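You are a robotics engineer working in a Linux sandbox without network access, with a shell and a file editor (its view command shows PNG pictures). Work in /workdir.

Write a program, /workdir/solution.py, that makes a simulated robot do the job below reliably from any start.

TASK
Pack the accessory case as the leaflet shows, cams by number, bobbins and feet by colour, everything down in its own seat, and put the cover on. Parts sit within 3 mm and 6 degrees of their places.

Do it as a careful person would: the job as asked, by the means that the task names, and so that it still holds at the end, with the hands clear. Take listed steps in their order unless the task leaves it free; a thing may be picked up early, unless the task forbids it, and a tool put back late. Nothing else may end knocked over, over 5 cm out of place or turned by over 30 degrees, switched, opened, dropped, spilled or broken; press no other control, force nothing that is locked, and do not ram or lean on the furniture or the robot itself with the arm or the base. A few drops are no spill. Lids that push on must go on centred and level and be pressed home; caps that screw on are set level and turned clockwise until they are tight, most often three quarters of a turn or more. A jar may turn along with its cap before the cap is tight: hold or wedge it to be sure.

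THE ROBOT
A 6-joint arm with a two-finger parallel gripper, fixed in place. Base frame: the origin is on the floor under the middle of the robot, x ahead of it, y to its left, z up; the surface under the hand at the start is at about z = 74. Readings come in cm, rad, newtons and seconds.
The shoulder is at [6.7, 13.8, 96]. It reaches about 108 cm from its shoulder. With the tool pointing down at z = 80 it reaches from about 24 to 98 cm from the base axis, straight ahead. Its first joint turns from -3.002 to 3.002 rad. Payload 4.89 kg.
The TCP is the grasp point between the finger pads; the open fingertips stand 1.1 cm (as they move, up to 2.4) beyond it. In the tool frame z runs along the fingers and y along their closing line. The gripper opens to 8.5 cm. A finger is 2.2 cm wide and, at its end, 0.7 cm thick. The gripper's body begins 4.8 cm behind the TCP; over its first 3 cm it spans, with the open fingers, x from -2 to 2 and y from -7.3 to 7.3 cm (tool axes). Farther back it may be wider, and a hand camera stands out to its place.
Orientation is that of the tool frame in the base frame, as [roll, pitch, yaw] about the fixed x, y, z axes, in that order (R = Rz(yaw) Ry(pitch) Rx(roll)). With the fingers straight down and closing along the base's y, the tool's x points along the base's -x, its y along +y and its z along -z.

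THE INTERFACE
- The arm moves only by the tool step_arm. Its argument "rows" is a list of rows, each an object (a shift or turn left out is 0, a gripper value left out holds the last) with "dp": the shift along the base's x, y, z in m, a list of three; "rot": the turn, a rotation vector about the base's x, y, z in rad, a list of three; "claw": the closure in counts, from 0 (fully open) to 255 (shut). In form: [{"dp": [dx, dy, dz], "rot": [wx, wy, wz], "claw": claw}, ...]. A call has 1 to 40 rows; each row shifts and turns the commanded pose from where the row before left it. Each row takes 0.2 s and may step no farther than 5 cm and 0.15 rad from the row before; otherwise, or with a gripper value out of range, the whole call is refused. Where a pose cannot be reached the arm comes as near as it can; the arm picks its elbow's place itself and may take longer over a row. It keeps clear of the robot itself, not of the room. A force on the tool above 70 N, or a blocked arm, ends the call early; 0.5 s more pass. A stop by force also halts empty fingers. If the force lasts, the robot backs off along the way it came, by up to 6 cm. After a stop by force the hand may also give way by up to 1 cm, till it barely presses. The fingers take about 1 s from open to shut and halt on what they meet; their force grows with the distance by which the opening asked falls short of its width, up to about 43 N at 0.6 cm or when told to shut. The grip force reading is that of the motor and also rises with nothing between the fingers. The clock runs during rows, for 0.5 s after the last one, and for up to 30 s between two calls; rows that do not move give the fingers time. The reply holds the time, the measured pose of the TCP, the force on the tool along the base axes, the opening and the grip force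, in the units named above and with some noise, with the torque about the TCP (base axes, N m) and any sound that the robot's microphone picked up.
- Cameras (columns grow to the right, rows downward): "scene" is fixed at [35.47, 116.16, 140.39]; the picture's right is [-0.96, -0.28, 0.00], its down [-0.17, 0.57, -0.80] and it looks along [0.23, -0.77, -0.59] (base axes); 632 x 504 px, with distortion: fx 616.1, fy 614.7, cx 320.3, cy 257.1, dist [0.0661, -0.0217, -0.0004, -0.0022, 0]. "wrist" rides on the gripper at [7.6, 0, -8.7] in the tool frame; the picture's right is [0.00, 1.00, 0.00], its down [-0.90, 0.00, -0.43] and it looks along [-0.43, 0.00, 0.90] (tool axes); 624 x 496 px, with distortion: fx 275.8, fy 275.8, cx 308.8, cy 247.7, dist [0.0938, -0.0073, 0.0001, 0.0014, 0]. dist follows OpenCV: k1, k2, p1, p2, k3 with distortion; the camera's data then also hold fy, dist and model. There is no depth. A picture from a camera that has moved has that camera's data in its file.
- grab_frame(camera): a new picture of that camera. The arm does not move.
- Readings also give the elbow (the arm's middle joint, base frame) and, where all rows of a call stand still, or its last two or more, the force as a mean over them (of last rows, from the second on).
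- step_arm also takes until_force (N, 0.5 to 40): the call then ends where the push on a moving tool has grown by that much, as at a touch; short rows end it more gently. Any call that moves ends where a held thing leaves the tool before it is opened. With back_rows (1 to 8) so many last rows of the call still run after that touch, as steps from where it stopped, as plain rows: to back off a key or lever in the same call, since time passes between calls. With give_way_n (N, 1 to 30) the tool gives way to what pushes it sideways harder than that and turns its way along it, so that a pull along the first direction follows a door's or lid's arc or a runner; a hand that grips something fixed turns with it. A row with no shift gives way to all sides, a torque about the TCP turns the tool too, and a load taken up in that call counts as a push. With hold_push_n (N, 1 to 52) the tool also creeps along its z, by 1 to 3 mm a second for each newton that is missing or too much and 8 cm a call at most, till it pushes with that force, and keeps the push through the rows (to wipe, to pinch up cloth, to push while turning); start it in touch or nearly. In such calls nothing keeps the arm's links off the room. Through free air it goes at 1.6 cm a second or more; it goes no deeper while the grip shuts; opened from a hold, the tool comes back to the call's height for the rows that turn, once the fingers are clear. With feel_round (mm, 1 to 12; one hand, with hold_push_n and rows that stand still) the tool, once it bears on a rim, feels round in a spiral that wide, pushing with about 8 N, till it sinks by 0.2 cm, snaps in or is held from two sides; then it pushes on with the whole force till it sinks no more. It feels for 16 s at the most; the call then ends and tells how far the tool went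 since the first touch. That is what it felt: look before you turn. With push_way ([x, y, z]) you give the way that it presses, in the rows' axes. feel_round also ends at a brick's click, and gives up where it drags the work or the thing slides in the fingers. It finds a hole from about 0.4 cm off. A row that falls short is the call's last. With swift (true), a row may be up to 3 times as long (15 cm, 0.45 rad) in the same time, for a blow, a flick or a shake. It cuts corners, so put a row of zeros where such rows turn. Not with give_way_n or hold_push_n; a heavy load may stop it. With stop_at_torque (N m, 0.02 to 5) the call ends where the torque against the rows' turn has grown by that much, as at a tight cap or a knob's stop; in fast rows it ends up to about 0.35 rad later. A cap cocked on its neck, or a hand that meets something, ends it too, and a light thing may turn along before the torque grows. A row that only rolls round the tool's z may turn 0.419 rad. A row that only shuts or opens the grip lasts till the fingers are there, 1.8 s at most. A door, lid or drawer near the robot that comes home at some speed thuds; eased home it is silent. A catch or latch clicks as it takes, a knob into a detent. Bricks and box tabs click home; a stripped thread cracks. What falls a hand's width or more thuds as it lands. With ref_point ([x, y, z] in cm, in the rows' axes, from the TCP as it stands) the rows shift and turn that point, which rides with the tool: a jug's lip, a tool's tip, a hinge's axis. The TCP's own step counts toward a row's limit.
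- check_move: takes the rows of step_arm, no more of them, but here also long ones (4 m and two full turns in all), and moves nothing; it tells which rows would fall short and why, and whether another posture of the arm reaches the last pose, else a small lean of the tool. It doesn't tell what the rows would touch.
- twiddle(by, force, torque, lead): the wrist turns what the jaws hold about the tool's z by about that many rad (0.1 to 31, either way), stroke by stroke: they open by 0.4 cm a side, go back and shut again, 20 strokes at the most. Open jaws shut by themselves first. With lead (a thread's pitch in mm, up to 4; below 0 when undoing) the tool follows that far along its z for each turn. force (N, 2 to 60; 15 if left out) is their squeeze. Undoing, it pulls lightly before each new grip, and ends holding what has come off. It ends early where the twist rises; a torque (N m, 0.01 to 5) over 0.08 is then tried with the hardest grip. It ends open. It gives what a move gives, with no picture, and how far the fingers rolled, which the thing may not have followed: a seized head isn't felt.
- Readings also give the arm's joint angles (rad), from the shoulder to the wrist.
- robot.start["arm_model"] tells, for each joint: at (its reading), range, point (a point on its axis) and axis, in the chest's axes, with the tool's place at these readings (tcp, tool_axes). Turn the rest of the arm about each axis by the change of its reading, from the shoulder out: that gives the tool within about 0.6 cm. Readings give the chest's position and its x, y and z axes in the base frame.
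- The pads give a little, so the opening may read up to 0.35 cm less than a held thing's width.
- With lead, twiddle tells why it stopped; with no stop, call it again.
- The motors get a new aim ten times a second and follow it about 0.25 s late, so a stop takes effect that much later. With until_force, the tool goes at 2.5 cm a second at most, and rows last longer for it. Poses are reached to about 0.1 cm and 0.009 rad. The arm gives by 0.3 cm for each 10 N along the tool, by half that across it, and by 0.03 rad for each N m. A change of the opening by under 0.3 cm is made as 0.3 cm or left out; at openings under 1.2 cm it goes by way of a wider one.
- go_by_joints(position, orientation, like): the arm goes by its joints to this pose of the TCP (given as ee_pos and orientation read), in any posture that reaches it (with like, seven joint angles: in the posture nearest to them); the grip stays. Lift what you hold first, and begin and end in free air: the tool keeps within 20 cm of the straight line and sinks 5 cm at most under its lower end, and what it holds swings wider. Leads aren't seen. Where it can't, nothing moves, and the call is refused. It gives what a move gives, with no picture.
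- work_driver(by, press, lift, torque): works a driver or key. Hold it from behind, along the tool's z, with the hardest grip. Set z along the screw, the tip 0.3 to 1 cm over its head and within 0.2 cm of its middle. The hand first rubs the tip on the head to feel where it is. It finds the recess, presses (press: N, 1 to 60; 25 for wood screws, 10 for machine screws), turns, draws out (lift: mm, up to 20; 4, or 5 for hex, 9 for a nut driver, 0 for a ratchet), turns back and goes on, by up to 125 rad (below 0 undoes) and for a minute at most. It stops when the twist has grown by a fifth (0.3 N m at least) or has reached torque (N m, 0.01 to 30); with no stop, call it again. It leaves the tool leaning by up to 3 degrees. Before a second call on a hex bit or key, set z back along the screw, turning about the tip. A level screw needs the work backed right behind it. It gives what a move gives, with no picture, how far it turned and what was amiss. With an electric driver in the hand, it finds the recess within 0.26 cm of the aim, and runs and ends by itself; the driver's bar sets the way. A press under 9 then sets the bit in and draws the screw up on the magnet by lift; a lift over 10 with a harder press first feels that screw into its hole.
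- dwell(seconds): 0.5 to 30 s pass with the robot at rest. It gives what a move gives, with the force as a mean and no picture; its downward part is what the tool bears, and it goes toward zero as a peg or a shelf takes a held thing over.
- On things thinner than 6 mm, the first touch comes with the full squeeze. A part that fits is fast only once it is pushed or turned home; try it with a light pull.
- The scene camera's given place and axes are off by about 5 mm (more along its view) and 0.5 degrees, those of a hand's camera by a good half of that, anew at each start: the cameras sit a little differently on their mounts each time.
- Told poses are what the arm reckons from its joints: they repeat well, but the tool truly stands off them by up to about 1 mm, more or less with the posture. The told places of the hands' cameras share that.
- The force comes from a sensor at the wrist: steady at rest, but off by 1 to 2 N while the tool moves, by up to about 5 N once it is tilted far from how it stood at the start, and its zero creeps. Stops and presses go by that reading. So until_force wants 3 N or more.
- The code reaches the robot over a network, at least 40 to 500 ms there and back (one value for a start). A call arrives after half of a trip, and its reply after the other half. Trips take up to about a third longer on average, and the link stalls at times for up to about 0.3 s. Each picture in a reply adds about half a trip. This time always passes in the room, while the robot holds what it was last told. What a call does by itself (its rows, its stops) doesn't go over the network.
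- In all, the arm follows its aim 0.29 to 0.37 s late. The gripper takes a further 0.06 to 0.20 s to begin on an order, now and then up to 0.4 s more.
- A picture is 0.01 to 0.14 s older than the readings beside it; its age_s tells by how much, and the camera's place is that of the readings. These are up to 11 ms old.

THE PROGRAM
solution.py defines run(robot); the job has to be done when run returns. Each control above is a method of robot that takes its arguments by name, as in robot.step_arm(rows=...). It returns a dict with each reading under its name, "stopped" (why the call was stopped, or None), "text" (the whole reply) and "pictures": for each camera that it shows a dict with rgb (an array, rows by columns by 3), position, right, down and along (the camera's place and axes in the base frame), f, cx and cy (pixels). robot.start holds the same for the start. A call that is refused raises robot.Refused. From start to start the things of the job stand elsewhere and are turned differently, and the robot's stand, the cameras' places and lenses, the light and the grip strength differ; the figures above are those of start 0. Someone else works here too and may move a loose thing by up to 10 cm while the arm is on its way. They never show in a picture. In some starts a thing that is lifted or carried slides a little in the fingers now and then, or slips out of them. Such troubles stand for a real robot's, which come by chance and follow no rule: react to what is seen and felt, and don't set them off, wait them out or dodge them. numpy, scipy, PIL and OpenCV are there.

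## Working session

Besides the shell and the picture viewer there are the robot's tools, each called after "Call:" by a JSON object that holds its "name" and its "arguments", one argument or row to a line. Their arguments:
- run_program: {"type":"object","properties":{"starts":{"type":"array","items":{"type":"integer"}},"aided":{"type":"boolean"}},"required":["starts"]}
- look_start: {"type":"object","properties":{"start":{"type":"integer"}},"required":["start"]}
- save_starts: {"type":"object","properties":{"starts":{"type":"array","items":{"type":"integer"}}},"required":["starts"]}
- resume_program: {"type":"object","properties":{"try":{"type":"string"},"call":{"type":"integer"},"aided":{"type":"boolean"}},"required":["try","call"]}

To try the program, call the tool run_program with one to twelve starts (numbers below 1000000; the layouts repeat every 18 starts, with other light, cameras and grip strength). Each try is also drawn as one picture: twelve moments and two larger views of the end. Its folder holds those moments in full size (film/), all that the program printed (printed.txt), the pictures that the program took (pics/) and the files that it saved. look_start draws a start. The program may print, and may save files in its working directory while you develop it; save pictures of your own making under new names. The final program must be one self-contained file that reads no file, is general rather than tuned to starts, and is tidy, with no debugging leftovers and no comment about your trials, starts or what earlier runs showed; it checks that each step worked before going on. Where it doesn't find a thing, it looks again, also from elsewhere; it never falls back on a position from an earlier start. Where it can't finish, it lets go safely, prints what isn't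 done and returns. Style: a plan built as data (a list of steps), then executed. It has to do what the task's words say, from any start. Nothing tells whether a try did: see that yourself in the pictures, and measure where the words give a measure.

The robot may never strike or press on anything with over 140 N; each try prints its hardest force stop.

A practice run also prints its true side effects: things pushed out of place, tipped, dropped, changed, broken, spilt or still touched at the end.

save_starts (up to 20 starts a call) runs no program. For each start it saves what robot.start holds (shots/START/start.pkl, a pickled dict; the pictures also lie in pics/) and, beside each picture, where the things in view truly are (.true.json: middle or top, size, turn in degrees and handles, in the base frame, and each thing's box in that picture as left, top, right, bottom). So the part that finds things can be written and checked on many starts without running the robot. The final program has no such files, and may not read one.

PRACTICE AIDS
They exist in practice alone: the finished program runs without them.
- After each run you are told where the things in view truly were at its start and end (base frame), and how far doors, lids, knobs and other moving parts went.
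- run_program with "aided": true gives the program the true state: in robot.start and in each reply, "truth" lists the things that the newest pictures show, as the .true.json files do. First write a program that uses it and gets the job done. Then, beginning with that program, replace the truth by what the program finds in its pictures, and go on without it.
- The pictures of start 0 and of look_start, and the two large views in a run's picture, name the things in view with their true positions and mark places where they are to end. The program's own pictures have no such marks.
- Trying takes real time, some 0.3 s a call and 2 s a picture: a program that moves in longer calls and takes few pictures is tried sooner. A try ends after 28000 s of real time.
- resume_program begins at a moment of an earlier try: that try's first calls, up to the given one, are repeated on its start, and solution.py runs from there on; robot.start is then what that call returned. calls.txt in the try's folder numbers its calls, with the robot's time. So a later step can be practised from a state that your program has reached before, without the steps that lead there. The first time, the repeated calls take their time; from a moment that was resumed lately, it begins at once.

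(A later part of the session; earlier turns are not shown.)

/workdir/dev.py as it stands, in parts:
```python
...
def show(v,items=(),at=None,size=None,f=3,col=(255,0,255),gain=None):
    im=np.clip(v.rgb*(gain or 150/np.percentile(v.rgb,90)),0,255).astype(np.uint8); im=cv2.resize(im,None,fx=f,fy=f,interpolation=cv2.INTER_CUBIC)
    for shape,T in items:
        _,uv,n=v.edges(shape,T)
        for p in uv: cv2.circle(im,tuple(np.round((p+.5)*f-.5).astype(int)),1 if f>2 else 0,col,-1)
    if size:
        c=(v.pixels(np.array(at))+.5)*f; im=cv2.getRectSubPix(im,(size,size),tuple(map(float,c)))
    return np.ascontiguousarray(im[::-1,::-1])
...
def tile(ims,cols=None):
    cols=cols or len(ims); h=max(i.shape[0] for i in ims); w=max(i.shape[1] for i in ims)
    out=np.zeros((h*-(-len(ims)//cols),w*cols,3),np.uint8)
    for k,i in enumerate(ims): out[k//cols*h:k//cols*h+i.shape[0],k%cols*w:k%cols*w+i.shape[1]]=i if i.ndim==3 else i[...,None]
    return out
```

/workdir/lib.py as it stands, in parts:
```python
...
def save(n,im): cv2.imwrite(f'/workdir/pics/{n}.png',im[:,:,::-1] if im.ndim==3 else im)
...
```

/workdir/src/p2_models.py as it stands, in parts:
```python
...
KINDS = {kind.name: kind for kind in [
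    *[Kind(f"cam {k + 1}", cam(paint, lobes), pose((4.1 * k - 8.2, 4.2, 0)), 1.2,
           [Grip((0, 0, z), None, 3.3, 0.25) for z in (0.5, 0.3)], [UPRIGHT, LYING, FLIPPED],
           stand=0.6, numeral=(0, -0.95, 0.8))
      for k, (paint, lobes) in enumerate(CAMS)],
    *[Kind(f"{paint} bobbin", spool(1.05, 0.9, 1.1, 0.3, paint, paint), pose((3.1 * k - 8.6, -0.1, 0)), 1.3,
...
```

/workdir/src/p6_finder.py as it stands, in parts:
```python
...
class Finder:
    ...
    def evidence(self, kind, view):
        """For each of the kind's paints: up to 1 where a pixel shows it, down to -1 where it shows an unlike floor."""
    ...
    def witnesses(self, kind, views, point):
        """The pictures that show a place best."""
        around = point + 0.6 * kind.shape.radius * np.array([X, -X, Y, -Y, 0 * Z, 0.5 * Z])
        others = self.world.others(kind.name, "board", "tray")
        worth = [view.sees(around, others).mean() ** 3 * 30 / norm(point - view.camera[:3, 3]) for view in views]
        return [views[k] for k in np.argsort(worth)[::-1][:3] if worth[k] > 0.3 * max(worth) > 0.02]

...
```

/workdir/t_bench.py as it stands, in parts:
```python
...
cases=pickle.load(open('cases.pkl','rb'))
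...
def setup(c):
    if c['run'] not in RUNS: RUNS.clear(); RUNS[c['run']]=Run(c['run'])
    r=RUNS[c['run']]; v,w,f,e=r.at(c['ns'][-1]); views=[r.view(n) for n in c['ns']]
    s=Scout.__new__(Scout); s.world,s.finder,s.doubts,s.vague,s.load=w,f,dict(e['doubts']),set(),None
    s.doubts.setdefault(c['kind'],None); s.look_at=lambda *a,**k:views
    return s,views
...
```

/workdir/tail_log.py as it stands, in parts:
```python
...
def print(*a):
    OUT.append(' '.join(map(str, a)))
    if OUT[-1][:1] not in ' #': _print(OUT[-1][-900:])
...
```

View /workdir/pics/cases.png

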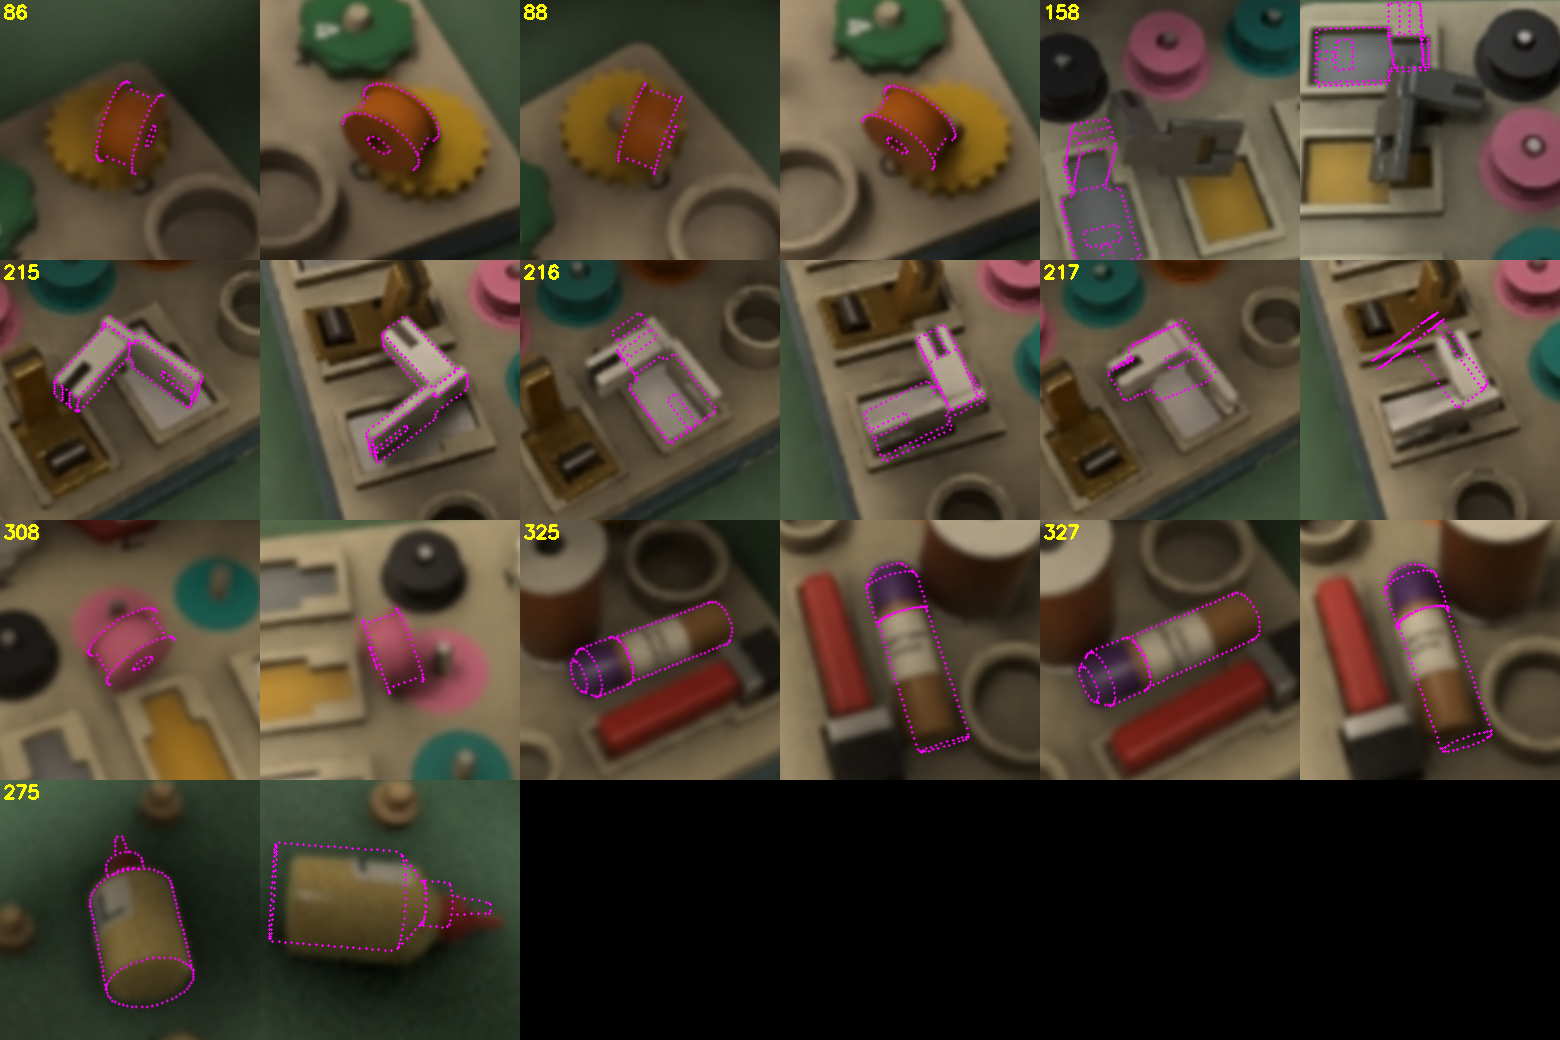

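```bash
cd /workdir && cat > t_ev.py <<'E'
exec(open('/workdir/t_bench.py').read().split("if __name__")[0])
ims=[]
for i in sys.argv[1:]:
    c=cases[int(i)]; s,views=setup(c); k=KINDS[c['kind']]; at=np.array(c['truth']['centre'])
    for v in views:
        e=s.finder.evidence(k,v)[...,0]; ims.append(show(v,at=at,size=260,f=3)); rgb=v.rgb
        for m in (np.dstack([v.strange]*3)*255,np.dstack([np.maximum(-e,0),np.maximum(e,0),0*e])*255):
            v.rgb=m; ims.append(show(v,at=at,size=260,f=3,gain=1)[...,::1])
        v.rgb=rgb
    print(i,'former' ,k.name in s.world.things, c['point'],at,[len(s.finder.witnesses(k,views,at))])
lib.save('cases',tile(ims,6))
E
python t_ev.py 158 216 255 164
```

```text
158 former False [62.24 47.33 77.91] [61.9 45.4 77.6] [2]
216 former True [70.01 27.05 78.12] [70.1 26.4 77.7] [2]
255 former False [59.9  26.49 77.16] [59.7 24.6 77.7] [2]
164 former False [63.49 34.92 77.54] [63.5 34.9 77.4] [2]
```

View /workdir/pics/cases.png

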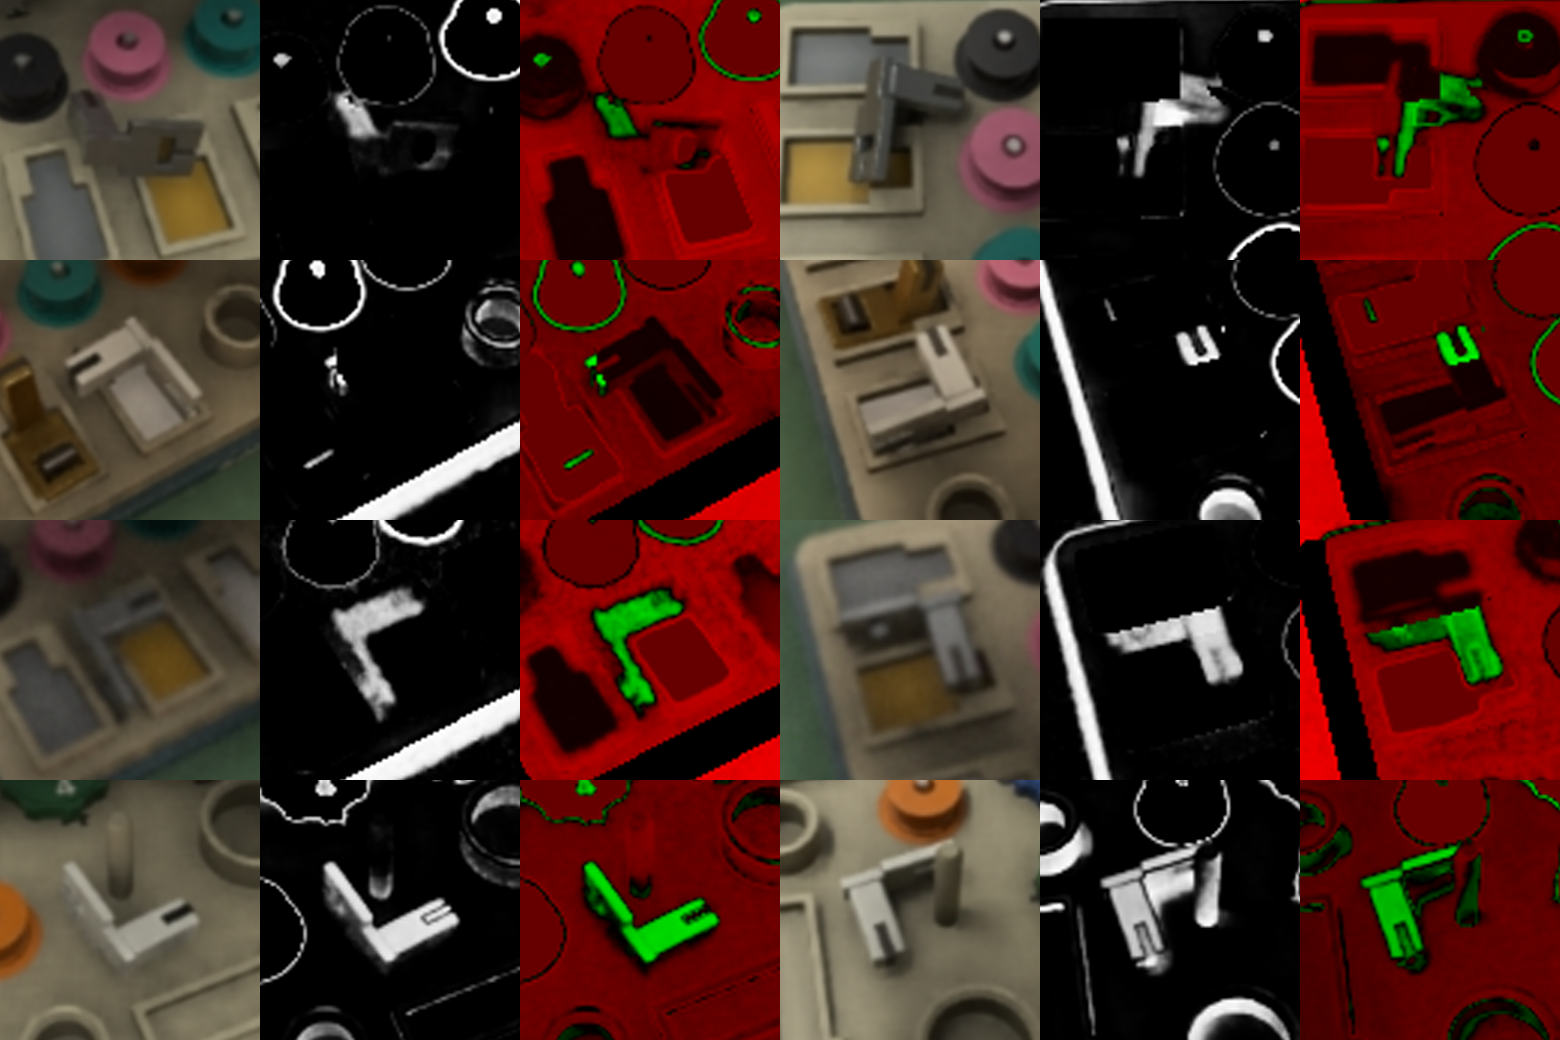

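```bash
cd /workdir; ls; wc -l src/*.py tail_*.py; cat mk; cat ed.py
```

```text
base.py
bench.pkl
cases.pkl
dev.py
e1.py
ed.py
final_candidate_1.py
lib.py
m2.py
m3.py
m_tray.py
measure.py
mk
pics
runs
sec
shots
solution.py
src
src_bak_2030
src_old1
src_old2
start0
t1.py
t_bench.py
t_blk.py
t_c.py
t_cases.py
t_cov.py
t_ev.py
t_find.py
t_plan.py
t_plan2.py
t_route.py
t_show.py
t_v.py
tail_a.py
tail_b.py
tail_c.py
tail_d.py
tail_e.py
tail_log.py
tail_z.py
tray5.pkl
truth.py
   298 src/p1_geom.py
   275 src/p2_models.py
   200 src/p3_vision.py
   141 src/p4_arm.py
   147 src/p5_world.py
   365 src/p6_finder.py
   169 src/p7_planner.py
   269 src/p8_scout.py
   273 src/p9_packer.py
     2 tail_a.py
     3 tail_b.py
    12 tail_c.py
    38 tail_d.py
    19 tail_e.py
    88 tail_log.py
    34 tail_z.py
  2333 total
#!/bin/bash
cd /workdir && cat src/p*.py "$@" > solution.py && python -c "import solution" && (python -m pyflakes solution.py 2>/dev/null | head)
def sub(p,a,b):
    p={'1':'src/p1_geom.py','2':'src/p2_models.py','3':'src/p3_vision.py','4':'src/p4_arm.py','5':'src/p5_world.py','6':'src/p6_finder.py','7':'src/p7_planner.py','8':'src/p8_scout.py','9':'src/p9_packer.py'}.get(str(p),p)
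    s=open(p).read(); assert s.count(a)==1,(p,a[:60],s.count(a)); open(p,'w').write(s.replace(a,b))
def cut(p,a,b,new):
    """replace from marker a up to (not including) marker b; b None: to the end"""
    p={'1':'src/p1_geom.py','2':'src/p2_models.py','3':'src/p3_vision.py','4':'src/p4_arm.py','5':'src/p5_world.py','6':'src/p6_finder.py','7':'src/p7_planner.py','8':'src/p8_scout.py','9':'src/p9_packer.py'}.get(str(p),p)
    s=open(p).read(); assert s.count(a)==1,(p,a[:60],s.count(a)); i=s.index(a); j=len(s) if b is None else s.index(b,i+1)
    open(p,'w').write(s[:i]+new+s[j:])
```

```bash
cd /workdir; cat src/p1_geom.py src/p2_models.py
```

```text
"""Pack the sewing accessory case as its leaflet shows and put the cover on.

Lengths are in cm and angles in rad; a pose is a 4x4 matrix. Every thing is a small solid model
that is fitted to the edges in the hand camera's pictures. PLAN lists the steps, Packer does them.
"""
import contextlib
import itertools
from collections import Counter, defaultdict
from dataclasses import dataclass, field
from functools import cached_property, lru_cache

import cv2
import numpy as np
from scipy import ndimage
from scipy.spatial import ConvexHull
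from scipy.spatial.transform import Rotation

# ------------------------------------------------------------------------------------- geometry

X, Y, Z = np.eye(3)
FIXED = 1e-6


def pose(p=(0, 0, 0), R=None):
    T = np.eye(4)
    T[:3, 3] = p
    if R is not None:
        T[:3, :3] = R
    return T


def turn(rotvec):
    return cv2.Rodrigues(np.asarray(rotvec, float))[0]


def rotvec(R):
    return Rotation.from_matrix(R[:3, :3]).as_rotvec()


def twist(x):
    return pose(x[:3], turn(x[3:6]))


def inv(T):
    return pose(-T[:3, :3].T @ T[:3, 3], T[:3, :3].T)


def carry(T, points):
    return np.asarray(points, float) @ T[:3, :3].T + T[:3, 3]


def shifted(T, by):
    return pose(by) @ T


def half_turn(axis, point):
    return pose(point, turn(axis * np.pi)) @ pose(-point)


def wrap(angle):
    return (angle + np.pi) % (2 * np.pi) - np.pi


def norm(v):
    return np.linalg.norm(v, axis=-1)


def unit(v):
    return v / (norm(v)[..., None] + 1e-12)


def angle_between(a, b):
    return float(np.arccos(np.clip(unit(a) @ unit(b), -1, 1)))


def swing(a, b):
    """The rotation vector of the least turn that brings direction a to direction b."""
    return unit(np.cross(a, b)) * angle_between(a, b)


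def between(a, b, share):
    spin = rotvec(b[:3, :3] @ a[:3, :3].T)
    return pose(a[:3, 3] + share * (b[:3, 3] - a[:3, 3]), turn(share * spin) @ a[:3, :3])


def line(a, b, stride):
    """The poses on the straight way from a to b, in steps that one row can make."""
    n = int(np.ceil(max(norm(b[:3, 3] - a[:3, 3]) / stride, norm(rotvec(inv(a) @ b)) / 0.145) - 1e-6))
    return [between(a, b, k / n) for k in range(1, n)] + [b]


def heading(T):
    return float(np.arctan2(T[1, 0], T[0, 0]))


def circle(x, y, z, r, n, start=0.0, end=2 * np.pi):
    a = start + (end - start) * (np.arange(n) + 0.5) / n
    return np.c_[x + r * np.cos(a), y + r * np.sin(a), np.full(n, z)]


def corners(xs, ys, zs):
    return np.array(list(itertools.product(xs, ys, zs)), float)


class Convex:
    """A convex solid, given by points that span it."""

    def __init__(self, points, paint=None):
        hull = ConvexHull(points)
        self.paint, self.area, self.volume = paint, hull.area, hull.volume
        self.points = hull.points[hull.vertices]
        self.triangles = hull.points[hull.simplices]
        planes = np.unique(hull.equations.round(6), axis=0)
        self.normals, self.offsets = planes[:, :3], planes[:, 3]
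        self.middle = self.points.mean(0)
        self.radius = norm(self.points - self.middle).max()

    def distance(self, points):
        """A lower bound of the signed distance."""
        return (points @ self.normals.T + self.offsets).max(-1)

    def hides(self, points, eye, grow):
        ray = eye - points
        along = np.clip(((self.middle - points) * ray).sum(1) / (ray * ray).sum(1), 0, 1)
        hidden = norm(points + along[:, None] * ray - self.middle) < self.radius + abs(grow)
        depth = points[hidden] @ self.normals.T + self.offsets - grow
        rate = ray[hidden] @ self.normals.T
        t = -depth / np.where(abs(rate) < 1e-9, 1e-9, rate)
        enter = np.where(rate <= -1e-9, t, 0).max(1, initial=0)
        leave = np.where(rate > -1e-9, t, 1).min(1, initial=1)
        hidden[hidden] = enter < leave
        return hidden

    @cached_property
    def skin(self):
        """Points all over the surface."""
        points, step = [], np.clip(self.radius / 8, 0.25, 0.8)
        for tri in self.triangles:
            a, b, c = np.roll(tri, -int(norm(tri - np.roll(tri, 1, 0)).argmin()), 0)
            for s in np.linspace(0, 1, int(norm(c - a) / step) + 2):
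                end = a + s * (c - a)
                points.append(np.linspace(b, end, int(norm(end - b) / step) + 2))
        points = np.vstack(points)
        keep = np.unique((points / step).round(), axis=0, return_index=True)[1]
        return np.vstack([self.points, points[keep]])


class Shape:
    """A thing's solids, and the edges of it that can show in a picture."""

    def __init__(self, paint=None, step=0.15):
        self.paint, self.step = paint, step
        self.solids, self.cones = [], []
        self.points, self.tangents = np.zeros((0, 3)), np.zeros((0, 3))

    def add_edges(self, points, tangents):
        self.points = np.vstack([self.points, points])
        self.tangents = np.vstack([self.tangents, tangents])

    def samples(self, a, b):
        a, b = np.asarray(a, float), np.asarray(b, float)
        n = max(1, int(norm(b - a) / self.step + 0.137))
        return a + np.outer((np.arange(n) + 0.5) / n, b - a), np.tile(unit(b - a), (n, 1))

    def line(self, a, b):
        self.add_edges(*self.samples(a, b))

    def outline(self, xy, z):
        for a, b in zip(xy, xy[1:] + xy[:1]):
            self.line((*a, z), (*b, z))

    def ring(self, x, y, z, r, start=0.0, end=2 * np.pi):
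        points = circle(x, y, z, r, max(3, int(r * (end - start) / self.step + 0.137)), start, end)
        self.add_edges(points, unit(np.cross(Z, points - (x, y, z))))

    def rounded(self, a, b, r, z):
        """The outline of a rectangle with half sides a and b and round corners."""
        for k, (sx, sy) in enumerate([(1, 1), (-1, 1), (-1, -1), (1, -1)]):
            self.ring(sx * (a - r), sy * (b - r), z, r, k * np.pi / 2, (k + 1) * np.pi / 2)
        for s in (1, -1):
            self.line((r - a, s * b, z), (a - r, s * b, z))
            self.line((s * a, r - b, z), (s * a, b - r, z))

    def solid(self, points, paint=None):
        self.solids.append(Convex(points, paint or self.paint))

    def block(self, xs, ys, zs, paint=None):
        self.solid(corners(xs, ys, zs), paint)

    def box(self, xs, ys, zs, paint=None):
        self.block(xs, ys, zs, paint)
        for a, b in itertools.combinations(corners(xs, ys, zs), 2):
            if np.count_nonzero(a != b) == 1:
                self.line(a, b)

    def slab(self, a, b, r, zs, paint=None):
        self.solid(np.vstack([circle(*at, r, 12) for at in corners((r - a, a - r), (r - b, b - r), zs)]), paint)

    def cone(self, z0, r0, z1, r1, x=0.0, y=0.0, paint=None, sides=True):
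        self.solid(np.vstack([circle(x, y, z0, r0, 16), circle(x, y, z1, r1, 16)]), paint)
        if sides:
            self.cones.append((x, y, z0, r0, z1, r1))

    def edges(self, eye):
        """The points and tangents of the edges that the shape itself does not hide from the eye."""
        found = [(self.points, self.tangents)]
        for x, y, z0, r0, z1, r1 in self.cones:
            dx, dy, dz = eye - (x, y, z0)
            cosine = (r0 - (r0 - r1) / (z1 - z0) * dz) / (np.hypot(dx, dy) + 1e-9)
            if abs(cosine) < 1:
                for a in np.arctan2(dy, dx) + np.arccos(cosine) * np.array([1, -1]):
                    out = np.array([np.cos(a), np.sin(a), 0])
                    found.append(self.samples((x, y, z0) + r0 * out, (x, y, z1) + r1 * out))
        points, tangents = (np.vstack(a) for a in zip(*found))
        seen = ~self.hides(points, eye, -0.012)
        return points[seen], tangents[seen]

    def hides(self, points, eye, grow):
        hidden = np.zeros(len(points), bool)
        for solid in self.solids:
            hidden |= solid.hides(points, eye, grow)
        return hidden

    def distance(self, points):
        return np.min([solid.distance(points) for solid in self.solids], 0)

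    @cached_property
    def vertices(self):
        return np.vstack([solid.points for solid in self.solids])

    @cached_property
    def middle(self):
        return (self.vertices.min(0) + self.vertices.max(0)) / 2

    @cached_property
    def centre_of_mass(self):
        return np.average([solid.middle for solid in self.solids], 0, [solid.volume for solid in self.solids])

    @cached_property
    def hull(self):
        return Convex(self.vertices)

    @cached_property
    def radius(self):
        return float(norm(self.vertices - self.middle).max())

    @cached_property
    def paints(self):
        """Each paint's rough share of the surface."""
        areas = Counter()
        for solid in self.solids:
            areas[solid.paint] += solid.area
        return {paint: area / sum(areas.values()) for paint, area in areas.items()}

    @cached_property
    def skin(self):
        return np.vstack([solid.skin for solid in self.solids])


# --------------------------------------------------------------------------------------- the hand

OPEN_GAP = 8.53
PAD_HALF = 1.1
DOWN = np.diag([-1.0, 1.0, -1.0])
CAMERA = pose((7.63, 0, -8.75), np.array([[0, 1, 0], [-0.9026, 0, -0.4305], [-0.4305, 0, 0.9026]]).T)


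def tip_reach(gap):
    """How far the fingertips stand beyond the TCP at this opening."""
    return float(np.sqrt(5.7 ** 2 - ((gap - 1.27) / 2) ** 2)) - 3.32


@lru_cache(maxsize=None)
def _hand(gap, whole):
    hand, inner, tip = Shape(), gap / 2, tip_reach(gap)

    def link(half, outline):
        for side in (1, -1):
            hand.solid([(x, side * y, z) for x in (-half, half) for y, z in outline])

    link(PAD_HALF, [(inner, tip), (inner + 0.75, tip), (inner + 1.45, tip - 3.75), (inner, tip - 3.75)])
    link(1.95, [(inner + 0.1, tip - 3.75), (inner + 1.5, tip - 3.75), (inner + 1.5, tip - 4.9), (2.0, -8.0),
                (0.6, -7.3), (inner + 0.1, tip - 4.6)])
    link(1.35, [(inner + 0.4, tip - 3.5), (inner + 1.5, tip - 3.5), (inner + 3.2, tip - 4.7),
                (6.3 + 0.12 * gap, -6.2 - 0.25 * gap), (3.5, -9.0)])
    hand.block((-2.0, 2.0), (-4.0, 4.0), (-8.5, -6.0))
    hand.cone(-15.0, 4.0, -7.5, 4.0)
    if whole:
        hand.cone(-24.0, 4.6, -15.0, 4.6)
        hand.solid(np.vstack([carry(CAMERA, corners((-2.3, 2.3), (-2.3, 2.3), (-3.8, 0.0))),
                              corners((3.0,), (-1.5, 1.5), (-14.0, -11.0))]))
    return hand


def hand_shape(gap, whole=True):
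    """The gripper in the tool frame; whole, with the wrist and the camera."""
    return _hand(round(float(np.clip(gap, 0, OPEN_GAP)) * 20) / 20, whole)



# ------------------------------------------------------------------------------------- the things

PAINTS = {
    "mat": (84, 115, 88), "wood": (180, 141, 98), "plate": (185, 172, 145), "case": (70, 96, 110),
    "white": (212, 210, 198), "red": (172, 48, 42), "blue": (50, 76, 130), "green": (42, 108, 58),
    "yellow": (205, 165, 38), "black": (30, 29, 28), "pink": (205, 100, 135), "teal": (25, 132, 126),
    "orange": (208, 112, 28), "grey": (112, 112, 111), "brass": (126, 99, 48), "brown": (85, 52, 26),
    "oil": (190, 172, 98), "purple": (88, 52, 118), "tan": (130, 108, 72),
}
GLEAMING = ("brass", "brown", "tan")


@dataclass
class Grip:
    """The pads press about the point; an axis of None closes any way across the thing's own z.

    depth: how far the fingertips should pass the point. squeeze: what is asked below the width.
    rough: the grip is not on known faces, and serves only to take the thing out of an awkward place.
    """
    point: tuple
    axis: np.ndarray
    width: float
    depth: float
    squeeze: float = 1.0
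    rough: bool = False


@dataclass(eq=False)
class Kind:
    """A thing to be packed.

    seat: its pose in the tray's frame. entry: how far above the seat it may first touch.
    downs: the directions in its own frame that can point down at rest, the better ones first.
    flip: an axis about which half a turn leaves it the same. spins: any turn about its own z does.
    stand: the height of the stand on which it may wait. numeral: where its number is printed.
    window: whether a foot's sole has a window.
    """
    name: str
    shape: Shape
    seat: np.ndarray
    entry: float
    grips: list
    downs: list
    flip: np.ndarray = None
    spins: bool = False
    stand: float = 0.0
    numeral: tuple = None
    window: bool = None

    @property
    def round(self):
        return self.grips[0].axis is None

    def twins(self, T):
        """The poses that cannot be told from T."""
        return [T] if self.flip is None else [T, T @ half_turn(self.flip, self.shape.middle)]

    def difference(self, T, other):
        """How far apart two poses are, and by what angle; a round thing's spin does not count."""
        angle = min(angle_between(twin[:3, 2], other[:3, 2]) if self.round else norm(rotvec(inv(twin) @ other))
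                    for twin in self.twins(T))
        return norm(carry(T, self.shape.middle) - carry(other, self.shape.middle)), angle

    def sits(self, T):
        """Whether a pose in the tray's frame is the seat's: all the way down and the right way round."""
        for twin in self.twins(T):
            above = (carry(twin, self.shape.vertices) - carry(self.seat, self.shape.vertices))[:, 2]
            aside = norm((carry(twin, self.shape.middle) - carry(self.seat, self.shape.middle))[:2])
            if aside < 0.28 and -0.6 < above.min() <= above.max() < 0.27 and (self.spins or abs(heading(twin)) < 0.08):
                return True
        return False

    def tilt(self, T):
        return min(angle_between(twin[:3, 2], Z) for twin in self.twins(T))

    def rights_itself(self, T):
        """Whether it comes to stand upright when it is let go in this attitude: its weight is well over its base."""
        centre = self.shape.centre_of_mass
        return any(up[2] > 0.2 and self.shape.hull.distance(centre - up * centre[2] / up[2] * (1.7, 1.7, 0.9)) < 0
                   for up in (twin[2, :3] for twin in self.twins(T)))

    def off_rest(self, T):
        """The angle between this attitude and the nearest one in which it can rest."""
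        return min(abs(angle_between(twin[2, :3], Z) - angle_between(np.array(down), -Z)) if self.round
                   else angle_between(-twin[2, :3], np.array(down)) for twin in self.twins(T) for down in self.downs)

    def grounded(self, R):
        """Its pose in this attitude on the plane z = 0, with its middle over the origin."""
        return pose(-R @ self.shape.middle * (1, 1, 0) - Z * (self.shape.vertices @ R[2]).min(), R)

    def rests(self, downs):
        return [self.grounded(turn(swing(np.array(down, float), -Z))) for down in downs]


def cam(paint, lobes):
    shape = Shape(paint, 0.13)
    shape.cone(0, 1.5, 0.8, 1.5, sides=False)
    tooth = [(1.71, -0.13), (1.71, 0.13), (1.545, 0.335), (1.545, 0.665)]
    rim = [(r, (k + share) * 2 * np.pi / lobes) for k in range(lobes) for r, share in tooth]
    shape.solid([(1.65 * np.cos(a), 1.65 * np.sin(a), z) for r, a in rim if r > 1.6 for z in (0.1, 0.7)])
    for face, z in ((0, 0.095), (0.8, 0.705)):
        shape.ring(0, 0, face, 0.435)
        shape.outline([(r * np.cos(a), r * np.sin(a)) for r, a in rim], z)
    return shape


def spool(radius, core, height, hole, paint, flanges):
    shape = Shape(paint)
    shape.cone(0.15, core, height - 0.15, core)
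    for z in (0, height - 0.15):
        shape.cone(z, radius, z + 0.15, radius, paint=flanges, sides=False)
        shape.ring(0, 0, z + 0.075, radius + 0.01)
    for z in (0, height):
        shape.ring(0, 0, z, hole)
    return shape


def foot(paint, openings, roller):
    shape = Shape(paint)
    shape.block((-0.8, 0.8), (-1.54, 0.44), (0, 0.25))
    shape.block((-0.455, 0.455), (0.44, 1.54), (0, 0.25))
    shape.box((-0.45, 0.45), (0.6, 1.4), (0.25, 2.4))
    half = [(0.8, -1.54), (0.8, 0.44), (0.455, 0.44), (0.455, 1.54)]
    for z in (0, 0.25):
        shape.outline(half + [(-x, y) for x, y in half[::-1]], z)
        for x, y0, y1 in openings:
            shape.outline([(-x, y0), (x, y0), (x, y1), (-x, y1)], z)
    for y in (0.87, 1.13):
        shape.line((-0.45, y, 2.4), (0.45, y, 2.4))
    if roller:
        shape.solid([(x, y - 0.75, z + 0.3) for x in (-0.5, 0.5) for y, z, _ in circle(0, 0, 0, 0.3, 8)], "black")
    return shape


def brush():
    shape = Shape("red")
    shape.box((-3.0, 1.25), (-0.5, 0.5), (0.03, 1.37))
    shape.box((1.25, 1.79), (-0.8, 0.8), (0, 1.4), "grey")
    shape.box((1.79, 3.0), (-0.78, 0.78), (0.02, 1.38), "black")
    return shape


def turned(*pieces):
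    """A round thing made of pieces (z0, r0, z1, r1, paint)."""
    shape = Shape()
    for z0, r0, z1, r1, paint in pieces:
        shape.cone(z0, r0, z1, r1, paint=paint)
    for z, r in sorted({end for piece in pieces for end in (piece[0:2], piece[2:4])}):
        shape.ring(0, 0, z, r)
    return shape


def cover():
    shape = Shape("case", 0.4)
    shape.slab(11, 7, 1.08, (0, 6.5))
    for z in (0, 6.5):
        shape.rounded(11, 7, 1.08, z)
    for grow in (0, 0.2):
        shape.rounded(9.65 + grow, 5.63 + grow, 0.66 + grow, 6.6)
    shape.box((-4.68, 4.68), (-0.73, 0.73), (8.25, 9.4), "black")
    for x in (-3.9, 3.9):
        shape.cone(6.6, 0.4, 8.3, 0.4, x, 0, "black", sides=False)
    return shape


CAMS = [("white", 9), ("red", 6), ("blue", 12), ("green", 8), ("yellow", 18)]
BOBBINS = ["black", "pink", "teal", "orange"]
FEET = [("grey", [(0.45, -1.0, -0.55), (0.12, -1.54, -1.0)], False), ("brass", [(0.55, -1.2, -0.3)], True),
        ("white", [(0.15, -1.54, -0.5)], False)]
UPRIGHT, LYING, FLIPPED = (0, 0, -1), (0, 1, 0), (0, 1e-6, 1)
FOOT_DOWNS = [UPRIGHT, (0, 2.15, 0.14), (2.15, 0, 0.35), (-2.15, 0, 0.35), (0, -2.15, 2.14)]

KINDS = {kind.name: kind for kind in [
    *[Kind(f"cam {k + 1}", cam(paint, lobes), pose((4.1 * k - 8.2, 4.2, 0)), 1.2,
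           [Grip((0, 0, z), None, 3.3, 0.25) for z in (0.5, 0.3)], [UPRIGHT, LYING, FLIPPED],
           stand=0.6, numeral=(0, -0.95, 0.8))
      for k, (paint, lobes) in enumerate(CAMS)],
    *[Kind(f"{paint} bobbin", spool(1.05, 0.9, 1.1, 0.3, paint, paint), pose((3.1 * k - 8.6, -0.1, 0)), 1.3,
           [Grip((0, 0, 0.7), None, 2.1, 0.45)], [UPRIGHT, LYING], X, True, 0.5) for k, paint in enumerate(BOBBINS)],
    *[Kind(f"{paint} foot", foot(paint, openings, roller), pose((3.3 * k - 8.6, -4.25, 0)), 0.45,
           [Grip((0, 1.0, 1.8), X, 0.9, 0.8), Grip((0, 1.0, 1.8), Y, 0.8, 0.3)], FOOT_DOWNS,
           window=paint != "white")
      for k, (paint, openings, roller) in enumerate(FEET)],
    Kind("brush", brush(), pose((6.6, -4.4, 0)), 0.45,
         [Grip((-0.15, 0, 1.0), Y, 1.0, 0.35), Grip((0, 0, 0.7), X, 6.0, 0.45)],
         [UPRIGHT, (-0.07, 1, 0), (-0.07, -1, 0)], X),
    Kind("reel", spool(1.5, 1.425, 4.2, 0.43, "brown", "white"), pose((4.4, -0.1, 0)), 3.4,
         [Grip((0, 0, 3.0), None, 3.0, 0.8)], [UPRIGHT, LYING], X, True),
    Kind("needle tube", turned((0, 0.7, 3.6, 0.7, "tan"), (3.6, 0.74, 4.66, 0.74, "purple"),
                               (4.66, 0.74, 5.0, 0.49, "purple")), pose((1.3, -4.2, 0)), 1.2,
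         [Grip((0, 0, 3.7), None, 1.48, 0.8, 0.5), Grip((0, 0, 1.8), None, 1.4, 0.5, 0.5)], [UPRIGHT, LYING], spins=True),
    Kind("oiler", turned((0, 1.2, 3.0, 1.2, "oil"), (3.0, 1.2, 3.6, 0.5, "oil"), (3.6, 0.54, 4.2, 0.54, "red"),
                         (4.2, 0.25, 5.2, 0.12, "red")), pose((8.5, -0.1, 0)), 1.2,
         [Grip((0, 0, 2.3), None, 2.4, 0.7, 0.45), Grip((0, 0, 1.3), None, 2.4, 0.7, 0.45)], [UPRIGHT, LYING], spins=True),
    Kind("cover", cover(), pose((0, 0, -0.8)), 0.8, [Grip((0, 0, 8.8), Y, 1.6, 1.1)], [UPRIGHT], Z),
]}
PARTS = [name for name in KINDS if name != "cover"]
SEARCH_ORDER = ["reel", "oiler", "needle tube", "brush", *PARTS[:9], "brass foot", "white foot", "grey foot"]


def tray():
    """The case's base. Its frame lies on the plate's top; x runs to the right and y to the back."""
    shape = Shape("plate", 0.3)
    shape.slab(11, 7, 1.0, (-1.6, -0.8), "case")
    shape.slab(10.63, 6.63, 0.73, (-0.8, 0))
    shape.rounded(10.63, 6.63, 0.73, 0)
    for z in (-1.6, -0.8):
        shape.rounded(11, 7, 1.0, z)

    def post(name, radius, height, tip, top):
        x, y = KINDS[name].seat[:2, 3]
        shape.cone(0, radius, height, radius, x, y)
        shape.cone(height, radius, top, tip, x, y, sides=False)
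        shape.ring(x, y, 0, radius)
        shape.ring(x, y, top, tip)

    def cup(name, outer, inner):
        x, y = KINDS[name].seat[:2, 3]
        shape.cone(0, outer, 1.2, outer, x, y)
        for z, r in ((0, outer), (1.2, outer), (1.2, inner)):
            shape.ring(x, y, z, r)

    for k in range(len(CAMS)):
        post(f"cam {k + 1}", 0.4, 0.9, 0.26, 1.2)
    for paint in BOBBINS:
        post(f"{paint} bobbin", 0.25, 1.1, 0.15, 1.3)
        x, y = KINDS[f"{paint} bobbin"].seat[:2, 3]
        shape.cone(0, 1.3, 0.01, 1.3, x, y, paint, sides=False)
        shape.ring(x, y, 0, 1.3)
    post("reel", 0.33, 3.1, 0.2, 3.4)
    cup("oiler", 1.57, 1.39)
    cup("needle tube", 1.07, 0.89)
    for paint, _, _ in FEET:
        x = KINDS[f"{paint} foot"].seat[0, 3]
        shape.box((x - 1.14, x + 1.14), (-6.13, -2.36), (0, 0.45))
        shape.block((x - 0.85, x + 0.85), (-5.85, -2.65), (0, 0.451), paint)
        half = [(0.9, -5.9), (0.9, -3.7), (0.555, -3.7), (0.555, -2.6)]
        shape.outline([(x + a, b) for a, b in half] + [(x - a, b) for a, b in half[::-1]], 0.45)
    for wall, z in ((0, 0.45), (0.2, 0.45), (0.2, 0)):
        half = [(3.5 - wall, 0.62), (7.68 - wall, 0.62), (7.68 - wall, 0.92), (9.7 + wall, 0.92)]
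        shape.outline([(a, b + wall - 4.4) for a, b in half] + [(a, -b - wall - 4.4) for a, b in half[::-1]], z)
    shape.block((3.3, 7.48), (-5.22, -3.58), (0, 0.45))
    shape.block((7.48, 9.9), (-5.52, -3.28), (0, 0.45))
    return shape


def board():
    """The green work board. Its frame lies on its top; x runs to the back."""
    shape = Shape("mat", 1.0)
    shape.box((-15.45, 15.45), (-39.95, 39.95), (-BOARD_HEIGHT, 0))
    shape.outline([(15.15, 39.65), (-15.15, 39.65), (-15.15, -39.65), (15.15, -39.65)], 0)
    return shape


def basket():
    shape = Shape()
    shape.slab(11.1, 12.8, 2.2, (0, 6.2))
    shape.solid(np.vstack([corners((-9, 9), (-10, 10), (6,)), corners((-5, 5), (-6, 6), (11,))]))
    return shape


def leaflet():
    shape = Shape()
    shape.solid([(x, y, z) for x, z in ((0, 0), (15.5, 27), (19, 0)) for y in (-22, 22)])
    return shape


TABLE, BOARD_HEIGHT, TRAY_HEIGHT = 74.0, 1.2, 1.6
TRAY, BOARD, STAND = tray(), board(), turned((-0.5, 0.9, 0, 0.9, "wood"), (0, 0.35, 0.7, 0.35, "wood"))
TRAY_BASE = Shape()
TRAY_BASE.solids = TRAY.solids[:2]
FURNITURE = {"leaflet": (leaflet(), (15.7, 1)), "left basket": (basket(), (-4.3, 53.3)),
             "right basket": (basket(), (-4.3, -53.3))}
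```

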